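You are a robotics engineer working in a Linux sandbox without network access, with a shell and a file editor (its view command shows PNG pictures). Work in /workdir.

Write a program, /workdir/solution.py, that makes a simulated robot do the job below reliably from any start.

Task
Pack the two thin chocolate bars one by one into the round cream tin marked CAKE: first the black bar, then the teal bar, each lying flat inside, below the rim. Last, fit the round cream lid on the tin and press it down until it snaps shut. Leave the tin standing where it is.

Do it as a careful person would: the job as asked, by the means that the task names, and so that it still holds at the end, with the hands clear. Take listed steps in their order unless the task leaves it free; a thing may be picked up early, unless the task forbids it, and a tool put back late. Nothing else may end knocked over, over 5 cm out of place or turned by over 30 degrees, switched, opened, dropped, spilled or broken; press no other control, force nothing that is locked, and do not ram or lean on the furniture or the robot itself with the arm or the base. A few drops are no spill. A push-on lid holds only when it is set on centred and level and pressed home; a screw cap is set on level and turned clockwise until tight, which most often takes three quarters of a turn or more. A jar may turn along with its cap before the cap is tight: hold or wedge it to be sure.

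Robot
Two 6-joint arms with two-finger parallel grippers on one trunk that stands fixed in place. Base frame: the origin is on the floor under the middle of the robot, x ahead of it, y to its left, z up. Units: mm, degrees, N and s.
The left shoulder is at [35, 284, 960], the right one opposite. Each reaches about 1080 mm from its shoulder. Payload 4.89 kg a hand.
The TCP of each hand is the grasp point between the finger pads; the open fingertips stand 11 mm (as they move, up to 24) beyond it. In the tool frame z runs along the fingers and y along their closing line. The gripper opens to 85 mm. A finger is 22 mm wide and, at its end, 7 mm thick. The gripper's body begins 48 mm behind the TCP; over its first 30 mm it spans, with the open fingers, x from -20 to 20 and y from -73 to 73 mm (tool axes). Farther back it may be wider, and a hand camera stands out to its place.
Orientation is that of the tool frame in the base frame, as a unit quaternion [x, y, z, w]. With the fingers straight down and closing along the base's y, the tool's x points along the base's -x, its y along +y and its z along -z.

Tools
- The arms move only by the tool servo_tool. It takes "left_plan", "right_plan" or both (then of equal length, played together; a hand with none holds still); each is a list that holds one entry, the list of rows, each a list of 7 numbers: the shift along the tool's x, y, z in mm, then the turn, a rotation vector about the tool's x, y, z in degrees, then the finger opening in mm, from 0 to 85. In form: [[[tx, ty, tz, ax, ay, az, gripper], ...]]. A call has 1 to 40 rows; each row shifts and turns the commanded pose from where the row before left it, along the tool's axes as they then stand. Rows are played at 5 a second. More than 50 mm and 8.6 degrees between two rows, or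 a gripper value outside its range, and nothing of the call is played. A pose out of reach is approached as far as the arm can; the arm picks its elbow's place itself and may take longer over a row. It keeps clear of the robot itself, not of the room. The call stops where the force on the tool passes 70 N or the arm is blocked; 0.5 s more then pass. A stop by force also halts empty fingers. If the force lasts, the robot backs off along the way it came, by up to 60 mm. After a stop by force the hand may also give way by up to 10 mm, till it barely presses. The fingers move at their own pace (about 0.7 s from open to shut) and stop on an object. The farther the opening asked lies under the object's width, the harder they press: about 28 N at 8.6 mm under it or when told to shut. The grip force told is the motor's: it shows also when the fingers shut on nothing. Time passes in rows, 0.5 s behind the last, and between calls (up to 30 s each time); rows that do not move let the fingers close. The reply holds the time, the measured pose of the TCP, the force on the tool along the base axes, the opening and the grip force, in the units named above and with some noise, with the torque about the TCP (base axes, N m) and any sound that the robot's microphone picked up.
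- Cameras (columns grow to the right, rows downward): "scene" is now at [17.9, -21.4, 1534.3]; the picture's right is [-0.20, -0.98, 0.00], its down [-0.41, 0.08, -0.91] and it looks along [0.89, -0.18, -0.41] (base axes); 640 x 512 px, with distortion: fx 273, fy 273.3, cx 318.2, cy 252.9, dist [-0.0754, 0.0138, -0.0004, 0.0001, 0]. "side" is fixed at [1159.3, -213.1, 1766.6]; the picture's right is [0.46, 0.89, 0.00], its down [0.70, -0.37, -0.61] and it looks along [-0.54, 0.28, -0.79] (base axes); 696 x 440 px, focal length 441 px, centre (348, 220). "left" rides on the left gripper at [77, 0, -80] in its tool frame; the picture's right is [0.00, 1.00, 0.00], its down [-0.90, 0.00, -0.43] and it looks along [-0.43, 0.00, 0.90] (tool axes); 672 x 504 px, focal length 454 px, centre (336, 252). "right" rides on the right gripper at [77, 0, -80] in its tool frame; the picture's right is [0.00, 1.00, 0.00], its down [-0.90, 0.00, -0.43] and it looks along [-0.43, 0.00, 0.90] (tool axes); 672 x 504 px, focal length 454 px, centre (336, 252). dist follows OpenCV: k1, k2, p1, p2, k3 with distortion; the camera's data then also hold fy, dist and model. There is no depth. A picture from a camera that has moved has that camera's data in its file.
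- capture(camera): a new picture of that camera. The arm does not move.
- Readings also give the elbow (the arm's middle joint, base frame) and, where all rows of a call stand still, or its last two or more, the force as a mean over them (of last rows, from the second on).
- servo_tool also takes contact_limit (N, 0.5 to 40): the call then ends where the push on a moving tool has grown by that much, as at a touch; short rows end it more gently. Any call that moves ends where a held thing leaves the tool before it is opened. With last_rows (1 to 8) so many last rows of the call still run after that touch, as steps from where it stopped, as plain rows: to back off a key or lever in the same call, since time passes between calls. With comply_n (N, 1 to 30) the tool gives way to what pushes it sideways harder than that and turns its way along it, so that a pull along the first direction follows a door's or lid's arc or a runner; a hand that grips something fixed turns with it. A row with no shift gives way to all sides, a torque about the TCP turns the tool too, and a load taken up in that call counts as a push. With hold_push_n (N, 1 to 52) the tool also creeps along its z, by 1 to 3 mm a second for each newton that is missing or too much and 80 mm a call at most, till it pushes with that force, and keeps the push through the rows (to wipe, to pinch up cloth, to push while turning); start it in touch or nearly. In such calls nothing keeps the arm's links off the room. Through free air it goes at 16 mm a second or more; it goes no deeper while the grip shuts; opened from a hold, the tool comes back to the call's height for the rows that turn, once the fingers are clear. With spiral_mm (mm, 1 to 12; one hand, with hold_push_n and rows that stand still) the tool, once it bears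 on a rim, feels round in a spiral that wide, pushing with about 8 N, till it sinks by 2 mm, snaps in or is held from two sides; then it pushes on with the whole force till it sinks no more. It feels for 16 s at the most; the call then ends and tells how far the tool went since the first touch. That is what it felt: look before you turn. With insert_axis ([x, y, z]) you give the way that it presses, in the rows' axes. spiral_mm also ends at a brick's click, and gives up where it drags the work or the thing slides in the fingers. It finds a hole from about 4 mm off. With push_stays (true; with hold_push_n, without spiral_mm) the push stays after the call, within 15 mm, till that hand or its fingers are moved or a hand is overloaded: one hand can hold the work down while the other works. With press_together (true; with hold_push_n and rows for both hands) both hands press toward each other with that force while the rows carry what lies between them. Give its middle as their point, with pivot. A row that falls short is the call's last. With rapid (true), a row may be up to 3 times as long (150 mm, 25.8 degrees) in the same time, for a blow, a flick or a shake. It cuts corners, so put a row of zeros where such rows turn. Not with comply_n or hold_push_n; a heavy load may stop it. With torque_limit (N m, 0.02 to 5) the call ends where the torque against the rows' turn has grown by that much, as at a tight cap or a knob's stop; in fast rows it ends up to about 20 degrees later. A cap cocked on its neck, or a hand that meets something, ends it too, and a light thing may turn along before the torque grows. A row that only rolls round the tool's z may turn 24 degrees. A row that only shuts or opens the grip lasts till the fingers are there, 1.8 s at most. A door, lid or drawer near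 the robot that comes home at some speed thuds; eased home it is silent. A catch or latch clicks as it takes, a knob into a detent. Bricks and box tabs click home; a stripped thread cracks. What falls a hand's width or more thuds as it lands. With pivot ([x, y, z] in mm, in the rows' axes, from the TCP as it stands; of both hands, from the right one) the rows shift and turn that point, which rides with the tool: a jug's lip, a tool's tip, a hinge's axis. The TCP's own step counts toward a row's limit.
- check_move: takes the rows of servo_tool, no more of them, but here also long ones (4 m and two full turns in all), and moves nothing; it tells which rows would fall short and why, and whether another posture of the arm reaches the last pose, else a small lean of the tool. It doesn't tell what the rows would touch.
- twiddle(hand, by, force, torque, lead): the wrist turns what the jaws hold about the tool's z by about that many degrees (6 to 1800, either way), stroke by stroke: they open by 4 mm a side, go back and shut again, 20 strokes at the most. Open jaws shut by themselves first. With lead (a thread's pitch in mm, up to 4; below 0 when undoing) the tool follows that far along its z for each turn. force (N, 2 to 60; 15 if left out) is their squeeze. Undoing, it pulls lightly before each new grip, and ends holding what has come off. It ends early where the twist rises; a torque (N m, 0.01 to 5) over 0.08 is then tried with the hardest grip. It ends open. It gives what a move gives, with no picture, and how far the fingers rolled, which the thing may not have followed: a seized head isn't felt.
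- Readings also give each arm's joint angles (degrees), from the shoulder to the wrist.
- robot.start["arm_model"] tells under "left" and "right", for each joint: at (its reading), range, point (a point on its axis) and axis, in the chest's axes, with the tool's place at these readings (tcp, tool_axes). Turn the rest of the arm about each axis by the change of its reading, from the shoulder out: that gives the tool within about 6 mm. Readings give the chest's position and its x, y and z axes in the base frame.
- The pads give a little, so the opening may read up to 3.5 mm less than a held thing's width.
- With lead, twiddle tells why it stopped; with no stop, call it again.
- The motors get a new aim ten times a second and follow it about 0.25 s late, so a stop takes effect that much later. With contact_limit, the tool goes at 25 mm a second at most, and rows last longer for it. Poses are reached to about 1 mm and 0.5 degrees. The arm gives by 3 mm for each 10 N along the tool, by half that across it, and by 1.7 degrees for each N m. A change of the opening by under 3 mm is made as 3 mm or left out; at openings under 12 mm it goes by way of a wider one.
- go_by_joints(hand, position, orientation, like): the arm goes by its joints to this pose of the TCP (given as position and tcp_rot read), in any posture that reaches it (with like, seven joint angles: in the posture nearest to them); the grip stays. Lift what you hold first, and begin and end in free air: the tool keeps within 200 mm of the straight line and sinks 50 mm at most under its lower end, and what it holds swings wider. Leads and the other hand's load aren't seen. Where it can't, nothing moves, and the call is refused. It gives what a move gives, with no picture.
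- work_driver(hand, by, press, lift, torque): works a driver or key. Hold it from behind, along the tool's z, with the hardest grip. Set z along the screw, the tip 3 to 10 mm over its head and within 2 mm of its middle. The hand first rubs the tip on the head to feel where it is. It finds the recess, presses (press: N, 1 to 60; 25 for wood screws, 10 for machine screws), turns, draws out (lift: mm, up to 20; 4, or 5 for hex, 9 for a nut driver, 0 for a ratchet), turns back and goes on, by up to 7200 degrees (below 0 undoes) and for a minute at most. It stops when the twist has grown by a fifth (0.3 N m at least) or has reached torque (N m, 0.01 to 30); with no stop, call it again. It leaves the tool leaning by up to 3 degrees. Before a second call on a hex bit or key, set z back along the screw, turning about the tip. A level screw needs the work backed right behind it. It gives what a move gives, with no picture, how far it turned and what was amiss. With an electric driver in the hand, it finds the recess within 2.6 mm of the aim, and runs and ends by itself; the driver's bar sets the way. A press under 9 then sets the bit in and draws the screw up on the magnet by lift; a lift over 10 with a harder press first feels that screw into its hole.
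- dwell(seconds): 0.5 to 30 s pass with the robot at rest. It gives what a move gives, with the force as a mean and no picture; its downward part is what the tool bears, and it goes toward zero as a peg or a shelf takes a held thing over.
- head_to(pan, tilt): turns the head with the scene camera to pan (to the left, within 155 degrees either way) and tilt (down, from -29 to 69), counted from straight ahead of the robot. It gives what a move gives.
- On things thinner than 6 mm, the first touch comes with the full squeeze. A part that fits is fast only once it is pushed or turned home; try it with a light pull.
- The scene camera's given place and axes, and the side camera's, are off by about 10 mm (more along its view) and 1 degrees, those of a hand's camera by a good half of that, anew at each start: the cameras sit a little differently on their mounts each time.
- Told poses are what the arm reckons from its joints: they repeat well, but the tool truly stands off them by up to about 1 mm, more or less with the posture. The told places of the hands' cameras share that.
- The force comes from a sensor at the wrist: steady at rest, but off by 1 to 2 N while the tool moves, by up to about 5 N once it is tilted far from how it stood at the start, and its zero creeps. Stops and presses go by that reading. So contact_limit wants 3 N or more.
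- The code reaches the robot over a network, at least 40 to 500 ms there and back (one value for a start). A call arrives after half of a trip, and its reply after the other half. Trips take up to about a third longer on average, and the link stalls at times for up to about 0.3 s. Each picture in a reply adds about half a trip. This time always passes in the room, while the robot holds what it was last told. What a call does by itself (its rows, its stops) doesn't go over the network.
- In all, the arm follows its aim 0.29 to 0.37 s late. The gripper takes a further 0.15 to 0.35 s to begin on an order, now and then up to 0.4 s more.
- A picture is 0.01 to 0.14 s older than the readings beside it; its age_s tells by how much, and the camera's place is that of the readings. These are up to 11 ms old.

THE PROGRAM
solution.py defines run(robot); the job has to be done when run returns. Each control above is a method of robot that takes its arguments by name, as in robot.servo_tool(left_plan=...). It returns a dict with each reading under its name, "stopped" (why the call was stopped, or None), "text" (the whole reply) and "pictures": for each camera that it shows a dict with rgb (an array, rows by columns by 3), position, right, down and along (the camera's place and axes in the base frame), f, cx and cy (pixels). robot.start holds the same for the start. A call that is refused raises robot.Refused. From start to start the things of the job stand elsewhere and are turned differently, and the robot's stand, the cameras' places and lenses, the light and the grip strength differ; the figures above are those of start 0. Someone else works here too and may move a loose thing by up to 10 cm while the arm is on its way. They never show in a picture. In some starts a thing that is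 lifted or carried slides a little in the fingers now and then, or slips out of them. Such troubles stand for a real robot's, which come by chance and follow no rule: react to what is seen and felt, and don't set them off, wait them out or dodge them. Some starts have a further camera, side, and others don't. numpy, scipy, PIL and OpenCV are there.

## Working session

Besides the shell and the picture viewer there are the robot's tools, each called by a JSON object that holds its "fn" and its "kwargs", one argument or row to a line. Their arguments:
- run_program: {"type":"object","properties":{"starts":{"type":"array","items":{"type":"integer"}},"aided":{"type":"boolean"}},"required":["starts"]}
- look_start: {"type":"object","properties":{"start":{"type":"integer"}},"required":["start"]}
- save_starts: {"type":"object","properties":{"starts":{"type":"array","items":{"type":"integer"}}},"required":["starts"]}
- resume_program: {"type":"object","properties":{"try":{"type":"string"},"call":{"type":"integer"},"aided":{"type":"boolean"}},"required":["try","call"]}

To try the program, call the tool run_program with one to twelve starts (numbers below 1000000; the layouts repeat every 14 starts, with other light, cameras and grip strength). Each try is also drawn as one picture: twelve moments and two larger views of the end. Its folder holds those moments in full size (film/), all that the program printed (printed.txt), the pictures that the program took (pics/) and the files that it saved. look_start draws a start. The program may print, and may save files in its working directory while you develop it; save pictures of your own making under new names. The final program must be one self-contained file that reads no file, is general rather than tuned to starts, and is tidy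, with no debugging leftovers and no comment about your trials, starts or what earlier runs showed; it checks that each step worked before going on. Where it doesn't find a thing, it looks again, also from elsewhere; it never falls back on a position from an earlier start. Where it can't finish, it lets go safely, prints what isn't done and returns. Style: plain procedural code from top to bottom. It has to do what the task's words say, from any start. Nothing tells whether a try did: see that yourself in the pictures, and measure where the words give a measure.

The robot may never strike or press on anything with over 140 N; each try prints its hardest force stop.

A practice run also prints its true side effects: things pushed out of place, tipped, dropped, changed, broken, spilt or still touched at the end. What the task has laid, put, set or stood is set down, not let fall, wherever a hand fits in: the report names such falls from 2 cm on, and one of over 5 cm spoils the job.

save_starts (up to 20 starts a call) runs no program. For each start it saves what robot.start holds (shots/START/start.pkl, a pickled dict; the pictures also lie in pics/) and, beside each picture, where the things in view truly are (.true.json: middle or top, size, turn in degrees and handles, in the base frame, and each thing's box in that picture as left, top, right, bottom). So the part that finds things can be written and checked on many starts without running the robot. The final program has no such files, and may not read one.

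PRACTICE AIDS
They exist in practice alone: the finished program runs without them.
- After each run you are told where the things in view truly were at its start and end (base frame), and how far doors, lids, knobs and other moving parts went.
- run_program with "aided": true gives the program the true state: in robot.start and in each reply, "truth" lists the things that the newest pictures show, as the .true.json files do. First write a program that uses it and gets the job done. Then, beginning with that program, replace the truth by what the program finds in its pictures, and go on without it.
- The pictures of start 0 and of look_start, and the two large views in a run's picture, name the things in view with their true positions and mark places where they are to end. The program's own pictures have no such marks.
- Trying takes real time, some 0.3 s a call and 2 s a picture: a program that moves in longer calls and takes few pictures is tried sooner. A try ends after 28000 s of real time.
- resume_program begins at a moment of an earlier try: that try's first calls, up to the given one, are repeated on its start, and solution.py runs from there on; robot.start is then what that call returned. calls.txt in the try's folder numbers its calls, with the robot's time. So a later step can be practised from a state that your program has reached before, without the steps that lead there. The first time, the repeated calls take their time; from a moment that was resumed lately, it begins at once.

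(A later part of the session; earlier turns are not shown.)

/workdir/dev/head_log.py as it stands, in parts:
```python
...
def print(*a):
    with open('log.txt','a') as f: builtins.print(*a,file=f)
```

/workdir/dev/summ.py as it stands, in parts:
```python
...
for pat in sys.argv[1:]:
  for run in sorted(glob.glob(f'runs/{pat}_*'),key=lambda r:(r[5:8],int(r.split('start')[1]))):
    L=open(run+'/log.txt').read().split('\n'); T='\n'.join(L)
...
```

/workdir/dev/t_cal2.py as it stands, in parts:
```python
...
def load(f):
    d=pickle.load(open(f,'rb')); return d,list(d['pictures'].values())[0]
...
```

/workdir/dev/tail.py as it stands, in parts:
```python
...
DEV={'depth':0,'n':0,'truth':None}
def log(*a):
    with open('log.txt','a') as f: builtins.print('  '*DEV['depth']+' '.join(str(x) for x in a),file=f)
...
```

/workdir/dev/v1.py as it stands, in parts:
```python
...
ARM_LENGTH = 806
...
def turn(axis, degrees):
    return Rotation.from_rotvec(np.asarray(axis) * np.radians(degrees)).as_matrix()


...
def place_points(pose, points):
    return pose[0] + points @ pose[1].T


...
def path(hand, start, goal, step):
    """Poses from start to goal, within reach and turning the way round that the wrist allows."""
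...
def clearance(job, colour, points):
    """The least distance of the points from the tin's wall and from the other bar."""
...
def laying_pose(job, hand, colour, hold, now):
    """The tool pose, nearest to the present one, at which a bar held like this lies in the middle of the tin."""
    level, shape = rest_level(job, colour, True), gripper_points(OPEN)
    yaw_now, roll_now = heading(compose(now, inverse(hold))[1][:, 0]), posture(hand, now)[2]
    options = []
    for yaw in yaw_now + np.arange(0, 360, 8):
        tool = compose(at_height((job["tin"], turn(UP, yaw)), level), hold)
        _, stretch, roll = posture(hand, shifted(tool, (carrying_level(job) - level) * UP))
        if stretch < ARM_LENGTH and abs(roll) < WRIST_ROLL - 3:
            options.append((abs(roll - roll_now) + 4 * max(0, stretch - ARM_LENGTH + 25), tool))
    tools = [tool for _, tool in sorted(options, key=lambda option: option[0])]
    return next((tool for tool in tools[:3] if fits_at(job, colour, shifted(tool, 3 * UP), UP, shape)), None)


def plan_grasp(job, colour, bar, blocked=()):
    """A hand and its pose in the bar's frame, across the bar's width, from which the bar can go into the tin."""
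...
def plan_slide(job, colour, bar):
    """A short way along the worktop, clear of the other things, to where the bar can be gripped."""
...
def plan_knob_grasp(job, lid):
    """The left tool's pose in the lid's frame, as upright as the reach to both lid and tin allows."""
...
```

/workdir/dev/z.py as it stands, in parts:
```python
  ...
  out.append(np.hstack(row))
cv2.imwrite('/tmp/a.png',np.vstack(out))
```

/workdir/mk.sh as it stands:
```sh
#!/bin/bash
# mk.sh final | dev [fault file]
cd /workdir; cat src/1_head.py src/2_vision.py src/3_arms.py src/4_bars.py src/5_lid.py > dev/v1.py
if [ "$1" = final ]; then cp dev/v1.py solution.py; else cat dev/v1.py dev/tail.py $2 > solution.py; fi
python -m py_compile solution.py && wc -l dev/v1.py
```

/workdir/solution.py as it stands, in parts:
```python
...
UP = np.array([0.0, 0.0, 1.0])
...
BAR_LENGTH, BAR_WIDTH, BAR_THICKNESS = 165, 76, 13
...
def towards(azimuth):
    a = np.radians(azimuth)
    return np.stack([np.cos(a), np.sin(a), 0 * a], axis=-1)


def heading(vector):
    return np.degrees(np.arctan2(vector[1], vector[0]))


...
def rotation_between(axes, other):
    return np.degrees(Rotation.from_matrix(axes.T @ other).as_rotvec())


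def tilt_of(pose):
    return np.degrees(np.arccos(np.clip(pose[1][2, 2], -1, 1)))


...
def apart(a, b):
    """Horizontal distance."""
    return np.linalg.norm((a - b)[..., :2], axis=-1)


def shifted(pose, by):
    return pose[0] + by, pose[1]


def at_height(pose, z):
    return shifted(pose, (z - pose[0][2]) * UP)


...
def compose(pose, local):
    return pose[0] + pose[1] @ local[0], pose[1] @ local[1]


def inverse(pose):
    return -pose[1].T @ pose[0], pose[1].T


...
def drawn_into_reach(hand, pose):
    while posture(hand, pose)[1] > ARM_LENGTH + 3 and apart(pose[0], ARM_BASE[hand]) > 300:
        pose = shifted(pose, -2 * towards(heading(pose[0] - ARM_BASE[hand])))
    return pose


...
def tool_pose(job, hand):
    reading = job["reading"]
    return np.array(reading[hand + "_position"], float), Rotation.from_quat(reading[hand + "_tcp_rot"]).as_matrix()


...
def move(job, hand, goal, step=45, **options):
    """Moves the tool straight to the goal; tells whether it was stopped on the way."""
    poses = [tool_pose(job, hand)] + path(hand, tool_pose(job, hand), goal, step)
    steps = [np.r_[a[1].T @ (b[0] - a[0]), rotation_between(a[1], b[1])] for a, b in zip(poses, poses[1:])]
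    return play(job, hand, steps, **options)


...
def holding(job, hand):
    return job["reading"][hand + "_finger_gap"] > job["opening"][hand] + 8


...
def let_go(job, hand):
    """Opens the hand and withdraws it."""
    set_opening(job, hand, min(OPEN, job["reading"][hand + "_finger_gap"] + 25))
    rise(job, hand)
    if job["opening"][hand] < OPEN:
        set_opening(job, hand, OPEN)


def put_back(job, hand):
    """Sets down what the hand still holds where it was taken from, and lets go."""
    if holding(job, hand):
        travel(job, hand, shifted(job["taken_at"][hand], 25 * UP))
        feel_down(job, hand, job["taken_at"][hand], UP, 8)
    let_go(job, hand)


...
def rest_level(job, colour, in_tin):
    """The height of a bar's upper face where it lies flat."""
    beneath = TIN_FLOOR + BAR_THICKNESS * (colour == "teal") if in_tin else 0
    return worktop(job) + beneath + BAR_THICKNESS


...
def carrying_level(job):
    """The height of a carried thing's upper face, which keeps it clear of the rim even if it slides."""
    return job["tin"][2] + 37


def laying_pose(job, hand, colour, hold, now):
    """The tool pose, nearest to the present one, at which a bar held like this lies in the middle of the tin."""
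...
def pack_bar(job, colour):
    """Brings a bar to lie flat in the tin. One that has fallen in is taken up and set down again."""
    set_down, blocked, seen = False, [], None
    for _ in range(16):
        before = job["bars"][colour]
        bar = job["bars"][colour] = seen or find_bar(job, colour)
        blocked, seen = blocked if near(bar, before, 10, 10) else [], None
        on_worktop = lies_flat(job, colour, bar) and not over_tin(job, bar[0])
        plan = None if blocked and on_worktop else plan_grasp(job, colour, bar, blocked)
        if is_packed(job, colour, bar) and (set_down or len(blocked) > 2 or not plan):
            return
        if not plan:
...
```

{"fn": "run_program", "kwargs": {
  "starts": [100,101,102,103,104,105,106,107,108,109,110,111]
}}

```text
start 100: the program ran to its end; ended at 289 s after 130 calls; force stops 0; side effects: none; picture: runs/013_start100/film.png
truly, at the start (base frame, mm): chocolate bar middle [742.0, -40.0, 887.0], turned 34.0 degrees; cake box top [820.0, 150.0, 884.0], turned -90.0 degrees; chocolate bar middle [721.0, -208.0, 887.0], turned 162.0 degrees; biscuit tin middle [820.0, 150.0, 922.0], turned -90.0 degrees
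truly, at the end (base frame, mm): chocolate bar middle [820.0, 151.0, 891.0], turned 42.0 degrees; cake box top [820.0, 150.0, 884.0], turned -90.0 degrees; chocolate bar middle [818.0, 149.0, 903.0], turned -166.0 degrees; biscuit tin middle [820.0, 150.0, 922.0], turned -90.0 degrees; oven glove middle [756.0, -519.0, 894.0], turned -86.0 degrees
truly, parts that move: baking cupboard drawer slides from 0 (shut) to 475 (open) mm: 0 at the start, 0 to 0 on the way, 0 at the end; crockery cupboard door turns from 0 (shut) to 108 (open) degrees: 0 at the start, 0 to 0 on the way, 0 at the end
Both bars lie in the tin, and the lid has snapped shut.

start 101: the program ran to its end; ended at 245 s after 114 calls; force stops 0; side effects: none; picture: runs/013_start101/film.png
truly, at the start (base frame, mm): chocolate bar middle [742.0, -121.0, 887.0], turned 91.0 degrees; cake box top [753.0, 100.0, 884.0], turned 17.0 degrees; chocolate bar middle [780.0, -300.0, 887.0], turned -90.0 degrees; biscuit tin middle [753.0, 100.0, 922.0], turned 17.0 degrees; lid middle [790.0, 340.0, 897.0], turned -90.0 degrees
truly, at the end (base frame, mm): chocolate bar middle [752.0, 101.0, 891.0], turned 107.0 degrees; cake box top [752.0, 100.0, 884.0], turned 17.0 degrees; chocolate bar middle [753.0, 99.0, 903.0], turned -74.0 degrees; biscuit tin middle [752.0, 100.0, 922.0], turned 17.0 degrees
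truly, parts that move: baking cupboard drawer slides from 0 (shut) to 475 (open) mm: 0 at the start, 0 to 0 on the way, 0 at the end; oven door turns from 0 (shut) to 88 (open) degrees: -0 at the start, -0 to -0 on the way, -0 at the end; crockery cupboard door turns from 0 (shut) to 108 (open) degrees: 0 at the start, 0 to 0 on the way, 0 at the end
Both bars lie in the tin, and the lid has snapped shut.

start 102: the program ran to its end; ended at 239 s after 115 calls; force stops 0; side effects: none; picture: runs/013_start102/film.png
truly, at the start (base frame, mm): chocolate bar middle [701.0, -116.0, 887.0], turned 102.0 degrees; cake box top [744.0, 110.0, 884.0], turned 88.0 degrees; chocolate bar middle [763.0, -317.0, 887.0], turned -145.0 degrees; biscuit tin middle [744.0, 110.0, 922.0], turned 88.0 degrees
truly, at the end (base frame, mm): chocolate bar middle [744.0, 110.0, 891.0], turned 110.0 degrees; cake box top [744.0, 110.0, 884.0], turned 88.0 degrees; chocolate bar middle [743.0, 109.0, 903.0], turned -113.0 degrees; biscuit tin middle [744.0, 110.0, 922.0], turned 88.0 degrees; oven glove middle [706.0, -569.0, 894.0], turned -86.0 degrees
truly, parts that move: baking cupboard drawer slides from 0 (shut) to 475 (open) mm: 0 at the start, 0 to 0 on the way, 0 at the end; oven door turns from 0 (shut) to 88 (open) degrees: -0 at the start, -0 to -0 on the way, -0 at the end; crockery cupboard door turns from 0 (shut) to 108 (open) degrees: 0 at the start, 0 to 0 on the way, 0 at the end
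Both bars lie in the tin, and the lid has snapped shut.

start 103: the program ran to its end; ended at 279 s after 120 calls; force stops 0; side effects: none; picture: runs/013_start103/film.png
truly, at the start (base frame, mm): chocolate bar middle [853.0, -94.0, 887.0], turned 146.0 degrees; cake box top [829.0, 109.0, 884.0], turned 1.0 degrees; chocolate bar middle [827.0, -290.0, 887.0], turned 178.0 degrees; biscuit tin middle [829.0, 109.0, 922.0], turned 1.0 degrees
truly, at the end (base frame, mm): chocolate bar middle [828.0, 109.0, 891.0], turned -166.0 degrees; cake box top [829.0, 109.0, 884.0], turned 1.0 degrees; chocolate bar middle [829.0, 108.0, 903.0], turned -163.0 degrees; biscuit tin middle [829.0, 109.0, 922.0], turned 1.0 degrees
truly, parts that move: baking cupboard drawer slides from 0 (shut) to 475 (open) mm: 0 at the start, 0 to 0 on the way, 0 at the end; oven door turns from 0 (shut) to 88 (open) degrees: -0 at the start, -0 to -0 on the way, -0 at the end; crockery cupboard door turns from 0 (shut) to 108 (open) degrees: 0 at the start, 0 to 0 on the way, 0 at the end
Both bars lie in the tin, and the lid has snapped shut.

start 104: the program ran to its end; ended at 256 s after 118 calls; force stops 0; side effects: none; picture: runs/013_start104/film.png
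truly, at the start (base frame, mm): chocolate bar middle [684.0, -103.0, 887.0], turned -178.0 degrees; cake box top [720.0, 139.0, 884.0], turned -8.0 degrees; chocolate bar middle [747.0, -249.0, 887.0], turned -21.0 degrees; biscuit tin middle [720.0, 139.0, 922.0], turned -8.0 degrees; lid middle [740.0, 390.0, 897.0], turned -90.0 degrees
truly, at the end (base frame, mm): chocolate bar middle [718.0, 139.0, 891.0], turned -162.0 degrees; cake box top [719.0, 139.0, 884.0], turned -9.0 degrees; chocolate bar middle [719.0, 140.0, 903.0], turned 3.0 degrees; biscuit tin middle [719.0, 139.0, 922.0], turned -9.0 degrees; oven glove middle [707.0, -519.0, 894.0], turned -86.0 degrees
truly, parts that move: baking cupboard drawer slides from 0 (shut) to 475 (open) mm: 0 at the start, 0 to 0 on the way, 0 at the end; oven door turns from 0 (shut) to 88 (open) degrees: -0 at the start, -0 to -0 on the way, -0 at the end; crockery cupboard door turns from 0 (shut) to 108 (open) degrees: 0 at the start, 0 to 0 on the way, 0 at the end
Both bars lie in the tin, and the lid has snapped shut.

start 105: the program ran to its end; ended at 258 s after 133 calls; force stops 0; side effects: none; picture: runs/013_start105/film.png
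truly, at the start (base frame, mm): chocolate bar middle [800.0, -71.0, 887.0], turned 35.0 degrees; cake box top [820.0, 150.0, 884.0], turned -90.0 degrees; chocolate bar middle [813.0, -246.0, 887.0], turned 5.0 degrees; biscuit tin middle [820.0, 150.0, 922.0], turned -90.0 degrees
truly, at the end (base frame, mm): chocolate bar middle [820.0, 153.0, 891.0], turned 42.0 degrees; cake box top [819.0, 152.0, 884.0], turned -90.0 degrees; chocolate bar middle [820.0, 153.0, 903.0], turned 39.0 degrees; biscuit tin middle [819.0, 152.0, 922.0], turned -90.0 degrees; oven glove middle [757.0, -519.0, 894.0], turned -86.0 degrees
truly, parts that move: baking cupboard drawer slides from 0 (shut) to 475 (open) mm: 0 at the start, 0 to 0 on the way, 0 at the end; oven door turns from 0 (shut) to 88 (open) degrees: -0 at the start, -0 to -0 on the way, -0 at the end; crockery cupboard door turns from 0 (shut) to 108 (open) degrees: 0 at the start, 0 to 0 on the way, 0 at the end
Both bars lie in the tin, and the lid has snapped shut.

start 106: the program ran to its end; ended at 265 s after 127 calls; force stops 0; side effects: none; picture: runs/013_start106/film.png
truly, at the start (base frame, mm): chocolate bar middle [730.0, -95.0, 887.0], turned 42.0 degrees; cake box top [820.0, 100.0, 884.0], turned -90.0 degrees; chocolate bar middle [746.0, -278.0, 887.0], turned 6.0 degrees; biscuit tin middle [820.0, 100.0, 922.0], turned -90.0 degrees
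truly, at the end (base frame, mm): chocolate bar middle [821.0, 101.0, 891.0], turned 50.0 degrees; cake box top [820.0, 100.0, 884.0], turned -90.0 degrees; chocolate bar middle [820.0, 99.0, 903.0], turned -115.0 degrees; biscuit tin middle [820.0, 100.0, 922.0], turned -90.0 degrees
truly, parts that move: baking cupboard drawer slides from 0 (shut) to 475 (open) mm: 0 at the start, 0 to 0 on the way, 0 at the end; oven door turns from 0 (shut) to 88 (open) degrees: -0 at the start, -0 to -0 on the way, -0 at the end; crockery cupboard door turns from 0 (shut) to 108 (open) degrees: 0 at the start, 0 to 0 on the way, 0 at the end
Both bars lie in the tin, and the lid has snapped shut.

start 107: the program ran to its end; ended at 344 s after 147 calls; force stops 0; side effects: none; picture: runs/013_start107/film.png
truly, at the start (base frame, mm): chocolate bar middle [794.0, -182.0, 887.0], turned 180.0 degrees; cake box top [814.0, 49.0, 884.0], turned 80.0 degrees; chocolate bar middle [741.0, -367.0, 887.0], turned 82.0 degrees; biscuit tin middle [814.0, 49.0, 922.0], turned 80.0 degrees
truly, at the end (base frame, mm): chocolate bar middle [812.0, 50.0, 891.0], turned -173.0 degrees; cake box top [813.0, 49.0, 884.0], turned 80.0 degrees; chocolate bar middle [813.0, 49.0, 903.0], turned 90.0 degrees; biscuit tin middle [813.0, 49.0, 922.0], turned 80.0 degrees
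truly, parts that move: baking cupboard drawer slides from 0 (shut) to 475 (open) mm: 0 at the start, 0 to 0 on the way, 0 at the end; oven door turns from 0 (shut) to 88 (open) degrees: -0 at the start, -0 to -0 on the way, -0 at the end; crockery cupboard door turns from 0 (shut) to 108 (open) degrees: 0 at the start, 0 to 0 on the way, 0 at the end
Both bars lie in the tin, and the lid has snapped shut.

start 108: the program ran to its end; ended at 278 s after 123 calls; force stops 0; side effects: none; picture: runs/013_start108/film.png
truly, at the start (base frame, mm): chocolate bar middle [748.0, -131.0, 887.0], turned 155.0 degrees; cake box top [768.0, 67.0, 884.0], turned 100.0 degrees; chocolate bar middle [742.0, -307.0, 887.0], turned -48.0 degrees; biscuit tin middle [768.0, 67.0, 922.0], turned 100.0 degrees
truly, at the end (base frame, mm): chocolate bar middle [768.0, 68.0, 891.0], turned 172.0 degrees; cake box top [768.0, 67.0, 884.0], turned 100.0 degrees; chocolate bar middle [769.0, 67.0, 903.0], turned -25.0 degrees; biscuit tin middle [768.0, 67.0, 922.0], turned 100.0 degrees
truly, parts that move: baking cupboard drawer slides from 0 (shut) to 475 (open) mm: 0 at the start, 0 to 0 on the way, 0 at the end; oven door turns from 0 (shut) to 88 (open) degrees: -0 at the start, -0 to -0 on the way, -0 at the end; crockery cupboard door turns from 0 (shut) to 108 (open) degrees: 0 at the start, 0 to 0 on the way, 0 at the end
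Both bars lie in the tin, and the lid has snapped shut.

start 109: the program ran to its end; ended at 281 s after 155 calls; force stops 0; side effects: none; picture: runs/013_start109/film.png
truly, at the start (base frame, mm): chocolate bar middle [761.0, -147.0, 887.0], turned -120.0 degrees; cake box top [781.0, 74.0, 884.0], turned 10.0 degrees; chocolate bar middle [768.0, -326.0, 887.0], turned 4.0 degrees; biscuit tin middle [781.0, 74.0, 922.0], turned 10.0 degrees
truly, at the end (base frame, mm): chocolate bar middle [778.0, 73.0, 891.0], turned -104.0 degrees; cake box top [779.0, 74.0, 884.0], turned 10.0 degrees; chocolate bar middle [780.0, 75.0, 903.0], turned 36.0 degrees; biscuit tin middle [779.0, 74.0, 922.0], turned 10.0 degrees
truly, parts that move: baking cupboard drawer slides from 0 (shut) to 475 (open) mm: 0 at the start, 0 to 0 on the way, 0 at the end; oven door turns from 0 (shut) to 88 (open) degrees: -0 at the start, -0 to -0 on the way, -0 at the end; crockery cupboard door turns from 0 (shut) to 108 (open) degrees: 0 at the start, 0 to 0 on the way, 0 at the end
Both bars lie in the tin, and the lid has snapped shut.

start 110: the program ran to its end; ended at 263 s after 117 calls; force stops 0; side effects: none; picture: runs/013_start110/film.png
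truly, at the start (base frame, mm): chocolate bar middle [830.0, -70.0, 887.0], turned -90.0 degrees; cake box top [775.0, 145.0, 884.0], turned 92.0 degrees; chocolate bar middle [850.0, -260.0, 887.0], turned -70.0 degrees; biscuit tin middle [775.0, 145.0, 922.0], turned 92.0 degrees
truly, at the end (base frame, mm): chocolate bar middle [774.0, 144.0, 891.0], turned -98.0 degrees; cake box top [774.0, 145.0, 884.0], turned 92.0 degrees; chocolate bar middle [775.0, 146.0, 903.0], turned -6.0 degrees; biscuit tin middle [774.0, 145.0, 922.0], turned 92.0 degrees
truly, parts that move: baking cupboard drawer slides from 0 (shut) to 475 (open) mm: 0 at the start, 0 to 0 on the way, 0 at the end; oven door turns from 0 (shut) to 88 (open) degrees: -0 at the start, -0 to -0 on the way, -0 at the end; crockery cupboard door turns from 0 (shut) to 108 (open) degrees: 0 at the start, 0 to 0 on the way, 0 at the end
Both bars lie in the tin, and the lid has snapped shut.

start 111: the program ran to its end; ended at 241 s after 114 calls; force stops 0; side effects: none; picture: runs/013_start111/film.png
truly, at the start (base frame, mm): chocolate bar middle [756.0, -89.0, 887.0], turned -32.0 degrees; cake box top [796.0, 122.0, 884.0], turned -86.0 degrees; chocolate bar middle [780.0, -300.0, 887.0], turned -90.0 degrees; biscuit tin middle [796.0, 122.0, 922.0], turned -86.0 degrees
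truly, at the end (base frame, mm): chocolate bar middle [797.0, 122.0, 891.0], turned 0.0 degrees; cake box top [796.0, 122.0, 884.0], turned -86.0 degrees; chocolate bar middle [796.0, 121.0, 903.0], turned -106.0 degrees; biscuit tin middle [796.0, 122.0, 922.0], turned -86.0 degrees
truly, parts that move: baking cupboard drawer slides from 0 (shut) to 475 (open) mm: 0 at the start, 0 to 0 on the way, 0 at the end; oven door turns from 0 (shut) to 88 (open) degrees: -0 at the start, -0 to -0 on the way, -0 at the end; crockery cupboard door turns from 0 (shut) to 108 (open) degrees: 0 at the start, 0 to 0 on the way, 0 at the end
Both bars lie in the tin, and the lid has snapped shut.
```

```bash
cd /workdir; ls runs/013_start107 runs/013_start107/film | tr '\n' ' '; echo; ls runs/013_start107/pics | tail -5; tail -22 runs/013_start107/calls.txt | cut -c1-200
```

```text
runs/013_start107: calls.txt film film.png pics printed.txt solution.py  runs/013_start107/film: 00_0s.png 01_26s.png 02_51s.png 03_74s.png 04_98s.png 05_116s.png 06_146s.png 07_177s.png 08_218s.png 09_256s.png 10_304s.png 11_344s.png 
163_left.png
164_right.json
164_right.png
176_left.json
176_left.png
126 295.9 s servo_tool
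127 298.8 s servo_tool
128 299.9 s servo_tool
129 301.9 s servo_tool
130 303.7 s servo_tool
131 304.0 s capture
132 306.2 s servo_tool
133 306.4 s capture
134 306.8 s capture
135 308.6 s servo_tool
136 311.1 s servo_tool
137 314.0 s servo_tool
138 315.9 s servo_tool
139 320.2 s servo_tool
140 322.6 s servo_tool
141 323.8 s servo_tool
142 325.9 s servo_tool
143 327.3 s servo_tool
144 332.9 s servo_tool
145 333.1 s capture
146 338.4 s servo_tool
147 343.9 s servo_tool
```

```bash
cd /workdir; cat > dev/ends.py <<'E'
import sys,glob,cv2,numpy as np
runs=[r for pat in sys.argv[1:] for r in sorted(glob.glob(f'runs/{pat}_*'),key=lambda r:int(r.split('start')[1]))]
T=[]
for r in runs:
    a=cv2.imread(sorted(glob.glob(r+'/pics/*_left.png'))[-1]); a=cv2.resize(a,(200,150),interpolation=cv2.INTER_AREA)
    b=cv2.imread(sorted(glob.glob(r+'/film/*.png'))[-1]); h,w=b.shape[:2]
    b=b[int(h*.25):int(h*.6),int(w*.22):int(w*.7)]; b=cv2.resize(b,(250,150),interpolation=cv2.INTER_AREA)
    t=np.hstack([b,a]); cv2.putText(t,r[5:],(3,14),0,.45,(0,255,255),1); T.append(t)
while len(T)%3: T.append(T[0]*0)
cv2.imwrite('/tmp/a.png',np.vstack([np.hstack(T[i:i+3]) for i in range(0,len(T),3)]))
E
python dev/ends.py 013
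```

```text
(no output)
```

View /tmp/a.png

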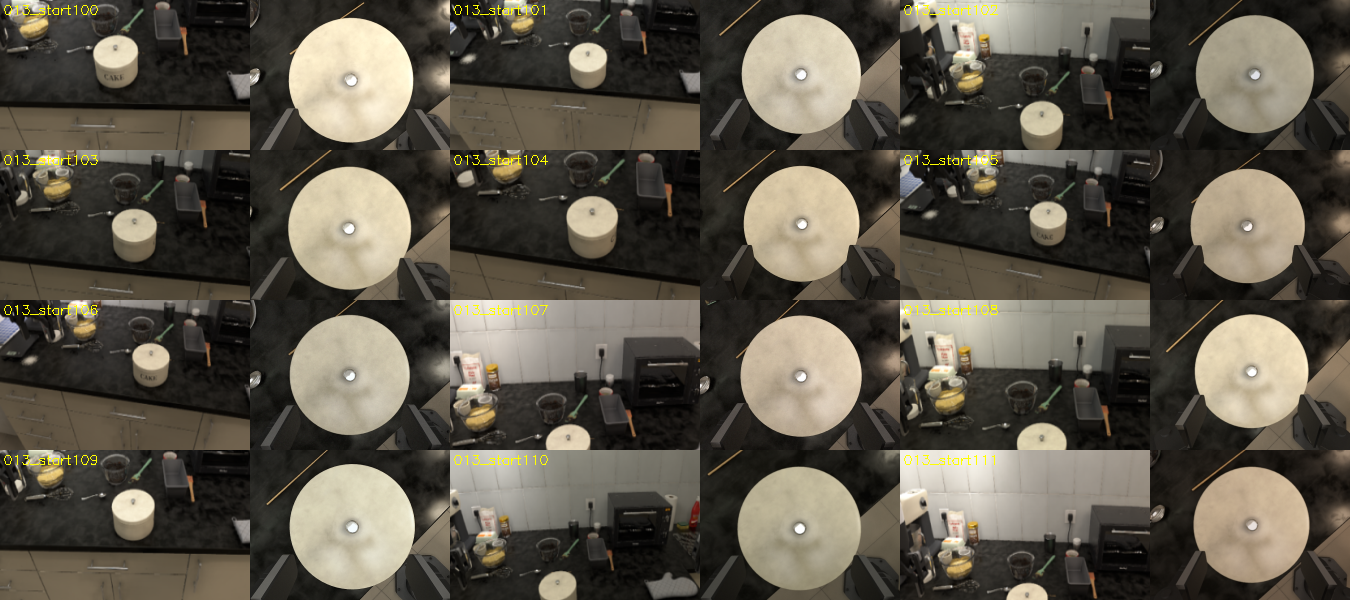

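```bash
cd /workdir; cp solution.py dev/baseline_013.py; cat > dev/f_many.py <<'E'

# fault injection: many drops on the move
LEFT={'black':5,'teal':5}
_lay=lay_in_tin
def lay_in_tin(job,hand,colour,hold):
    if LEFT[colour]<=0: return _lay(job,hand,colour,hold)
    st=job['robot'].start
    if 'rng' not in DEV: DEV['rng']=np.random.default_rng(SEED+int(abs(st['left_position'][0]*1000+st['right_position'][1]*10+st['pictures']['left']['f']*77)))
    rng=DEV['rng']
    bar=compose(tool_pose(job,hand),inverse(hold))
    lift=carrying_level(job)+BAR_LENGTH/2*np.sin(np.radians(tilt_of(bar)))-bar[0][2]
    move(job,hand,shifted(tool_pose(job,hand),max(lift,10)*UP),step=25)
    job["bars"][colour]=at_height(compose(tool_pose(job,hand),inverse(hold)),rest_level(job,colour,False))
    if not holding(job,hand): put_back(job,hand); return False
    lying=laying_pose(job,hand,colour,hold,tool_pose(job,hand))
    if not lying: put_back(job,hand); return False
    above=shifted(lying,(carrying_level(job)-rest_level(job,colour,True))*UP)
    az=heading(np.array(job['homes'])[int(colour=='black')]-job['tin'])+rng.uniform(-10,15)
    move(job,hand,shifted(above,240*towards(az)),step=40)
    if holding(job,hand):
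        LEFT[colour]-=1
        d=rng.uniform(20,190); now=tool_pose(job,hand)
        pts=[d+40*k for k in range(6,0,-1) if d+40*k<225]+[x for x in d-40*np.arange(0,6) if x>0]+[0,0,0]
        P=[now]+[drawn_into_reach(hand,shifted(above,x*towards(az))) for x in pts]
        rows=[[float(v) for v in (*(a[1].T@(b[0]-a[0]))*min(1,49/max(1e-3,np.linalg.norm(b[0]-a[0]))),*rotation_between(a[1],b[1]),85 if x<=d else 60)] for a,b,x in zip(P,P[1:],pts)]
        job['reading']=job['robot'].servo_tool(**{hand+'_plan':[rows]}); job['opening'][hand]=85
        job['robot'].r.dwell(seconds=1.0)
        t=job['robot'].r.capture(camera='scene').get('truth',[])
        ang=abs((heading(compose(above,inverse(hold))[1][:,0])-az+90)%180-90)
        bars=[x for x in t if x['name']=='chocolate bar']
        log('DROP',colour,'d=%.0f ang=%.0f'%(d,ang),*['[%d z%d t%d]'%(apart(np.array(x['centre']),job['tin']),x['centre'][2],x['tilt']) for x in bars])
    job["bars"][colour]=at_height(compose(tool_pose(job,hand),inverse(hold)),rest_level(job,colour,False))
    let_go(job,hand); return False
SEED=0
def close_tin(job): pass
E
./mk.sh dev dev/f_many.py; sed -i 's/for _ in range(16):/for _ in range(40):/' solution.py; grep -c "range(40)" solution.py
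```

```text
1033 dev/v1.py
1
```

{"fn": "run_program", "kwargs": {
  "starts": [0,1,3,4,7,8,9,10,11,13],
  "aided": true
}}

```text
start 0: the program ran to its end; ended at 699 s after 306 calls; force stops 0; side effects: none; picture: runs/014_start0/film.png
truly, at the start (base frame, mm): chocolate bar middle [820.0, -95.0, 887.0], turned 113.0 degrees; cake box top [809.0, 116.0, 884.0], turned 86.0 degrees; chocolate bar middle [754.0, -289.0, 887.0], turned -98.0 degrees; biscuit tin middle [809.0, 116.0, 922.0], turned 86.0 degrees
truly, at the end (base frame, mm): chocolate bar middle [809.0, 117.0, 891.0], turned -131.0 degrees; cake box top [808.0, 117.0, 884.0], turned 86.0 degrees; chocolate bar middle [808.0, 116.0, 903.0], turned -111.0 degrees; biscuit tin middle [808.0, 117.0, 922.0], turned 86.0 degrees
truly, parts that move: baking cupboard drawer slides from 0 (shut) to 475 (open) mm: 0 at the start, 0 to 0 on the way, 0 at the end; crockery cupboard door turns from 0 (shut) to 108 (open) degrees: 0 at the start, 0 to 0 on the way, 0 at the end
Both bars lie in the tin, and the lid has snapped shut.

start 1: the program ran to its end; ended at 723 s after 307 calls; force stops 0; side effects: none; picture: runs/014_start1/film.png
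truly, at the start (base frame, mm): chocolate bar middle [680.0, -207.0, 887.0], turned 91.0 degrees; cake box top [753.0, 11.0, 884.0], turned 0.0 degrees; chocolate bar middle [780.0, -300.0, 887.0], turned -90.0 degrees; biscuit tin middle [753.0, 11.0, 922.0], turned 0.0 degrees
truly, at the end (base frame, mm): chocolate bar middle [752.0, 14.0, 891.0], turned 126.0 degrees; cake box top [752.0, 13.0, 884.0], turned 0.0 degrees; chocolate bar middle [753.0, 13.0, 903.0], turned -33.0 degrees; biscuit tin middle [752.0, 13.0, 922.0], turned 0.0 degrees
truly, parts that move: baking cupboard drawer slides from 0 (shut) to 475 (open) mm: 0 at the start, 0 to 0 on the way, 0 at the end; oven door turns from 0 (shut) to 88 (open) degrees: -0 at the start, -0 to -0 on the way, -0 at the end; crockery cupboard door turns from 0 (shut) to 108 (open) degrees: 0 at the start, 0 to 0 on the way, 0 at the end
Both bars lie in the tin, and the lid has snapped shut.

start 3: the program ran to its end; ended at 699 s after 290 calls; force stops 0; side effects: none; picture: runs/014_start3/film.png
truly, at the start (base frame, mm): chocolate bar middle [742.0, -121.0, 887.0], turned 91.0 degrees; cake box top [753.0, 100.0, 884.0], turned 17.0 degrees; chocolate bar middle [780.0, -300.0, 887.0], turned -90.0 degrees; biscuit tin middle [753.0, 100.0, 922.0], turned 17.0 degrees; lid middle [790.0, 340.0, 897.0], turned -90.0 degrees
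truly, at the end (base frame, mm): chocolate bar middle [754.0, 104.0, 891.0], turned 108.0 degrees; cake box top [753.0, 103.0, 884.0], turned 17.0 degrees; chocolate bar middle [754.0, 102.0, 903.0], turned -73.0 degrees; biscuit tin middle [753.0, 103.0, 922.0], turned 17.0 degrees
truly, parts that move: baking cupboard drawer slides from 0 (shut) to 475 (open) mm: 0 at the start, 0 to 0 on the way, 0 at the end; oven door turns from 0 (shut) to 88 (open) degrees: -0 at the start, -0 to -0 on the way, -0 at the end; crockery cupboard door turns from 0 (shut) to 108 (open) degrees: 0 at the start, 0 to 0 on the way, 0 at the end
Both bars lie in the tin, and the lid has snapped shut.

start 4: the program ran to its end; ended at 637 s after 276 calls; force stops 0; side effects: none; picture: runs/014_start4/film.png
truly, at the start (base frame, mm): chocolate bar middle [701.0, -116.0, 887.0], turned 102.0 degrees; cake box top [744.0, 110.0, 884.0], turned 88.0 degrees; chocolate bar middle [763.0, -317.0, 887.0], turned -145.0 degrees; biscuit tin middle [744.0, 110.0, 922.0], turned 88.0 degrees
truly, at the end (base frame, mm): chocolate bar middle [745.0, 115.0, 891.0], turned 96.0 degrees; cake box top [745.0, 114.0, 884.0], turned 88.0 degrees; chocolate bar middle [745.0, 113.0, 903.0], turned -75.0 degrees; biscuit tin middle [745.0, 114.0, 922.0], turned 88.0 degrees; oven glove middle [707.0, -569.0, 894.0], turned -86.0 degrees; lid middle [740.0, 340.0, 897.0], turned -90.0 degrees
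truly, parts that move: baking cupboard drawer slides from 0 (shut) to 475 (open) mm: 0 at the start, 0 to 0 on the way, 0 at the end; oven door turns from 0 (shut) to 88 (open) degrees: -0 at the start, -0 to -0 on the way, -0 at the end; crockery cupboard door turns from 0 (shut) to 108 (open) degrees: 0 at the start, 0 to 0 on the way, 0 at the end
Both bars lie in the tin, and the lid has snapped shut.

start 7: the program ran to its end; ended at 579 s after 321 calls; force stops 0; side effects: none; picture: runs/014_start7/film.png
truly, at the start (base frame, mm): chocolate bar middle [800.0, -71.0, 887.0], turned 35.0 degrees; cake box top [820.0, 150.0, 884.0], turned -90.0 degrees; chocolate bar middle [813.0, -246.0, 887.0], turned 5.0 degrees; biscuit tin middle [820.0, 150.0, 922.0], turned -90.0 degrees
truly, at the end (base frame, mm): chocolate bar middle [819.0, 151.0, 891.0], turned 43.0 degrees; cake box top [820.0, 152.0, 884.0], turned -90.0 degrees; chocolate bar middle [820.0, 152.0, 903.0], turned 43.0 degrees; biscuit tin middle [820.0, 152.0, 922.0], turned -90.0 degrees; oven glove middle [756.0, -519.0, 894.0], turned -86.0 degrees
truly, parts that move: baking cupboard drawer slides from 0 (shut) to 475 (open) mm: 0 at the start, 0 to 0 on the way, 0 at the end; oven door turns from 0 (shut) to 88 (open) degrees: -0 at the start, -0 to -0 on the way, -0 at the end; crockery cupboard door turns from 0 (shut) to 108 (open) degrees: 0 at the start, 0 to 0 on the way, 0 at the end
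Both bars lie in the tin, and the lid has snapped shut.

start 8: the program ran to its end; ended at 557 s after 282 calls; force stops 0; side effects: none; picture: runs/014_start8/film.png
truly, at the start (base frame, mm): chocolate bar middle [730.0, -95.0, 887.0], turned 42.0 degrees; cake box top [820.0, 100.0, 884.0], turned -90.0 degrees; chocolate bar middle [746.0, -278.0, 887.0], turned 6.0 degrees; biscuit tin middle [820.0, 100.0, 922.0], turned -90.0 degrees; lid middle [790.0, 340.0, 897.0], turned -90.0 degrees
truly, at the end (base frame, mm): chocolate bar middle [820.0, 107.0, 891.0], turned 65.0 degrees; cake box top [820.0, 102.0, 884.0], turned -90.0 degrees; chocolate bar middle [820.0, 100.0, 903.0], turned -115.0 degrees; biscuit tin middle [820.0, 102.0, 922.0], turned -90.0 degrees
truly, parts that move: baking cupboard drawer slides from 0 (shut) to 475 (open) mm: 0 at the start, 0 to 0 on the way, 0 at the end; oven door turns from 0 (shut) to 88 (open) degrees: -0 at the start, -0 to -0 on the way, -0 at the end; crockery cupboard door turns from 0 (shut) to 108 (open) degrees: 0 at the start, 0 to 0 on the way, 0 at the end
Both bars lie in the tin, and the lid has snapped shut.

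start 9: the program ran to its end; ended at 509 s after 271 calls; force stops 0; side effects: none; picture: runs/014_start9/film.png
truly, at the start (base frame, mm): chocolate bar middle [794.0, -182.0, 887.0], turned 180.0 degrees; cake box top [814.0, 49.0, 884.0], turned 80.0 degrees; chocolate bar middle [741.0, -367.0, 887.0], turned 82.0 degrees; biscuit tin middle [814.0, 49.0, 922.0], turned 80.0 degrees
truly, at the end (base frame, mm): chocolate bar middle [818.0, 54.0, 891.0], turned 80.0 degrees; cake box top [815.0, 50.0, 884.0], turned 80.0 degrees; chocolate bar middle [815.0, 51.0, 903.0], turned 78.0 degrees; biscuit tin middle [815.0, 50.0, 922.0], turned 80.0 degrees
truly, parts that move: baking cupboard drawer slides from 0 (shut) to 475 (open) mm: 0 at the start, 0 to 0 on the way, 0 at the end; oven door turns from 0 (shut) to 88 (open) degrees: -0 at the start, -0 to -0 on the way, -0 at the end; crockery cupboard door turns from 0 (shut) to 108 (open) degrees: 0 at the start, 0 to 0 on the way, 0 at the end
Both bars lie in the tin, and the lid has snapped shut.

start 10: the program ran to its end; ended at 684 s after 313 calls; force stops 0; side effects: none; picture: runs/014_start10/film.png
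truly, at the start (base frame, mm): chocolate bar middle [748.0, -131.0, 887.0], turned 155.0 degrees; cake box top [768.0, 67.0, 884.0], turned 100.0 degrees; chocolate bar middle [742.0, -307.0, 887.0], turned -48.0 degrees; biscuit tin middle [768.0, 67.0, 922.0], turned 100.0 degrees; lid middle [790.0, 340.0, 897.0], turned -90.0 degrees
truly, at the end (base frame, mm): chocolate bar middle [766.0, 71.0, 891.0], turned -161.0 degrees; cake box top [766.0, 72.0, 884.0], turned 98.0 degrees; chocolate bar middle [767.0, 71.0, 903.0], turned -85.0 degrees; biscuit tin middle [766.0, 72.0, 922.0], turned 98.0 degrees
truly, parts that move: baking cupboard drawer slides from 0 (shut) to 475 (open) mm: 0 at the start, 0 to 0 on the way, 0 at the end; oven door turns from 0 (shut) to 88 (open) degrees: -0 at the start, -0 to -0 on the way, -0 at the end; crockery cupboard door turns from 0 (shut) to 108 (open) degrees: 0 at the start, 0 to 0 on the way, 0 at the end
Both bars lie in the tin, and the lid has snapped shut.

start 11: the program ran to its end; ended at 532 s after 269 calls; force stops 0; side effects: none; picture: runs/014_start11/film.png
truly, at the start (base frame, mm): chocolate bar middle [761.0, -147.0, 887.0], turned -120.0 degrees; cake box top [781.0, 74.0, 884.0], turned 10.0 degrees; chocolate bar middle [768.0, -326.0, 887.0], turned 4.0 degrees; biscuit tin middle [781.0, 74.0, 922.0], turned 10.0 degrees
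truly, at the end (base frame, mm): chocolate bar middle [782.0, 81.0, 891.0], turned -94.0 degrees; cake box top [781.0, 76.0, 884.0], turned 10.0 degrees; chocolate bar middle [781.0, 74.0, 904.0], turned -82.0 degrees; biscuit tin middle [781.0, 76.0, 922.0], turned 10.0 degrees
truly, parts that move: baking cupboard drawer slides from 0 (shut) to 475 (open) mm: 0 at the start, 0 to 0 on the way, 0 at the end; oven door turns from 0 (shut) to 88 (open) degrees: -0 at the start, -0 to -0 on the way, -0 at the end; crockery cupboard door turns from 0 (shut) to 108 (open) degrees: 0 at the start, 0 to 0 on the way, 0 at the end
Both bars lie in the tin, and the lid has snapped shut.

start 13: the program ran to its end; ended at 271 s after 109 calls; force stops 0; side effects: chocolate tipped; picture: runs/014_start13/film.png
truly, at the start (base frame, mm): chocolate bar middle [756.0, -89.0, 887.0], turned -32.0 degrees; cake box top [796.0, 122.0, 884.0], turned -86.0 degrees; chocolate bar middle [780.0, -300.0, 887.0], turned -90.0 degrees; biscuit tin middle [796.0, 122.0, 922.0], turned -86.0 degrees; lid middle [790.0, 340.0, 897.0], turned -90.0 degrees
truly, at the end (base frame, mm): chocolate bar middle [799.0, 130.0, 890.0], turned -23.0 degrees; cake box top [796.0, 122.0, 884.0], turned -86.0 degrees; chocolate bar middle [780.0, -300.0, 887.0], turned -90.0 degrees; biscuit tin middle [796.0, 122.0, 922.0], turned -86.0 degrees
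truly, parts that move: baking cupboard drawer slides from 0 (shut) to 475 (open) mm: 0 at the start, 0 to 0 on the way, 0 at the end; oven door turns from 0 (shut) to 88 (open) degrees: -0 at the start, -0 to -0 on the way, -0 at the end
Stopped, because the black bar was not found. Not done: pack the black bar, pack the teal bar, shut the lid.
```

```bash
cd /workdir; cat > dev/drops.py <<'E'
import sys,glob,re,collections
C=collections.Counter()
for pat in sys.argv[1:]:
  for run in sorted(glob.glob(f'runs/{pat}_*'),key=lambda r:int(r.split('start')[1])):
    T=open(run+'/log.txt').read(); out=[]
    segs=T.split('DROP ')[1:]
    for s in segs:
        l=s.split('\n')[0]; col=l.split()[0]; B=re.findall(r'\[(\d+) z(\d+) t(\d+)\]',l)
        b=B[0] if col=='black' else B[-1] if B else None
        d,z,t=map(int,b)
        kind='flip' if t>100 else 'in' if d<30 and t<5 and z<910 else 'top' if z<892 and t<4 else 'rim' if z>960 else 'lean_in' if d<90 else 'lean_out'
        C[kind]+=1
        extra=''.join('S' for _ in range(s.count('> slide_bar')))+''.join('F' for _ in range(s.count('take_hold -> False')))
        out.append('%s%s/%s:%s%s%s'%(col[0],l.split()[1][2:],l.split()[2][4:],kind,'' if kind in('in','top') else t,extra))
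    print(run[9:],' '.join(out))
print(C)
E
python dev/drops.py 014
```

```text
start0 b91/87:rim0 b157/85:topS b138/89:rim1 b152/65:top b158/54:top t106/25:top t98/24:top t178/12:top t182/10:top t153/8:lean_out31
start1 b159/30:top b138/48:lean_out4 b58/50:rim8 b108/39:top b47/51:in t43/30:in t108/17:top t136/0:top t117/12:top t178/41:top
start3 b72/17:in b147/1:top b63/26:in b154/1:top b167/9:top t187/3:top t87/1:top t186/2:top t62/12:rim0 t141/5:lean_out34
start4 b39/28:in b117/13:top b41/7:in b108/4:top b47/23:in t69/37:top t64/15:top t76/11:top t144/19:top t171/6:top
start7 b91/52:topS b137/63:rim1 b160/60:top b106/34:topS b53/62:in t152/47:topS t185/47:top t174/46:top t119/54:topS t77/39:in
start8 b141/16:top b110/15:top b134/4:lean_out32 b104/9:top b94/7:top t174/16:top t90/22:in t61/7:in t41/19:in t86/15:top
start9 b182/73:rim1 b48/4:in b90/0:top b128/2:lean_out37 b33/7:in t80/19:rim12 t89/1:top t51/1:lean_in25 t111/2:top t27/1:in
start10 b70/87:rim8 b176/84:topS b75/85:rim1 b95/49:top b146/59:topS t33/68:rim9 t95/52:topS t37/66:rim0 t127/7:top t34/16:in
start11 b162/7:top b21/3:in b124/8:lean_out32 b22/18:in b51/23:in t52/60:in t189/78:top t31/18:in t77/3:in t98/5:top
start13 b42/80:flip178
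Counter({'top': 50, 'in': 22, 'rim': 11, 'lean_out': 6, 'lean_in': 1, 'flip': 1})
```

```bash
cd /workdir; python - <<'E'
def sub(f,a,b):
    s=open(f).read(); assert s.count(a)==1,(f,a,s.count(a)); open(f,'w').write(s.replace(a,b))
sub('src/4_bars.py','''    """The tool pose, nearest to the present one, at which a bar held like this lies in the middle of the tin."""
''','''    """A tool pose at which a bar held like this lies in the middle of the tin.

    It is best if the wrist turns little, the arm is not fully stretched and the bar comes end first.
    """
''')
sub('src/4_bars.py','''            options.append((abs(roll - roll_now) + 4 * max(0, stretch - ARM_LENGTH + 25), tool))
''','''            crosswise = abs(towards(yaw + 90) @ (job["tin"] - now[0]))
            options.append((abs(roll - roll_now) + 4 * max(0, stretch - ARM_LENGTH + 25) + crosswise / 2, tool))
''')
E
./mk.sh final; python - <<'E'
import glob,pickle,json,numpy as np
S=set()
for f in sorted(glob.glob('/workdir/shots/*/start.pkl')):
    d=pickle.load(open(f,'rb'))
    S.add((tuple(np.round(d['chest position'])) if 'chest position' in d else tuple(k for k in d if 'chest' in k),))
print(S, len(glob.glob('/workdir/shots/*/start.pkl'))); print([k for k in d])
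print(d['arm_model']['right'])
E
cat > dev/t_plan.py <<'E'
import sys; sys.path.insert(0,'dev')
from v1 import *
from multiprocessing import Pool
def work(i):
    r=np.random.default_rng(i)
    tin=np.array([r.uniform(690,870),r.uniform(-30,200),964.5])
    while True:
        p=np.array([r.uniform(660,900),tin[1]-r.uniform(160,470),893]); bar=(p,turn(UP,r.uniform(0,360)))
        job={'tin':tin,'bars':{},'homes':[np.array([780,-300,893.]),np.array([750,-110,893.])]}
        out=place_points(bar,np.array([(x,y,-6) for x in np.linspace(-82,82,9) for y in(-38,38)]))
        if clearance(job,'teal',out)>12: break
    g=plan_grasp(job,'teal',bar); res=g[0][0]+str(int(round(180-tilt_of(g[1])))) if g else ('slide' if plan_slide(job,'teal',bar) is not None else 'NONE')
    lid=(np.array([r.uniform(700,860),tin[1]+r.uniform(220,330),897]),np.eye(3))
    try: k=int(round(180-tilt_of(plan_knob_grasp(job,lid))))
    except GiveUp: k='NONE'
    return res,k,tin[:2].round(),p[:2].round(),round(heading(bar[1][:,0])),lid[0][:2].round()
R=Pool(2).map(work,range(300))
import collections
print(collections.Counter(r[0] for r in R),collections.Counter(r[1] for r in R))
for r in R:
    if 'NONE' in r[:2]: print(*r)
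E
time python dev/t_plan.py
```

```text
1037 dev/v1.py
{((np.float64(-0.0), np.float64(-0.0), np.float64(960.0)),)} 30
['stopped', 'text', 'time_s', 'left_position', 'left_tcp_rot', 'left_ft_force', 'left_moment', 'left_finger_gap', 'left_finger_force', 'left_joint angles', 'left_elbow', 'right_position', 'right_tcp_rot', 'right_ft_force', 'right_moment', 'right_finger_gap', 'right_finger_force', 'right_joint angles', 'right_elbow', 'chest position', 'chest axes', 'head pan, tilt', 'pictures', 'arm_model']
{'at': [-1.02, 0.88, 0.0, 82.56, 83.45, 90.01, -1.0], 'range': [[-170.0, 170.0], [-95.0, 112.0], [0.0, 0.0], [2.0, 164.0], [-66.0, 273.0], [-170.0, 170.0], [-175.0, 175.0]], 'point': [[60.0, -420.0, 0.0], [62.5, -282.0, 0.0], [62.5, -282.0, 0.0], [66.7, -413.1, 424.9], [456.0, -420.1, 469.7], [458.3, -293.1, 469.7], [558.3, -294.9, 369.8]], 'axis': [[0.0, 0.0, 1.0], [0.0178, 0.9998, 0.0], [0.0, 0.0, 0.0], [0.0178, 0.9998, 0.0], [-0.0178, -0.9998, 0.0], [-0.9998, 0.0178, -0.0002], [0.0002, -0.0002, -1.0]], 'slides': [False, False, False, False, False, False, False], 'tcp': [558.3, -294.9, 227.7], 'tool_axes': [[-1.0, 0.0004, -0.0002], [0.0004, 1.0, -0.0002], [0.0002, -0.0002, -1.0]]}
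Counter({'r22': 265, 'r30': 28, 'slide': 3, 'l30': 2, 'l22': 2}) Counter({0: 246, 8: 44, 16: 10})
real	0m2.479s
user	0m4.558s
sys	0m0.077s
```

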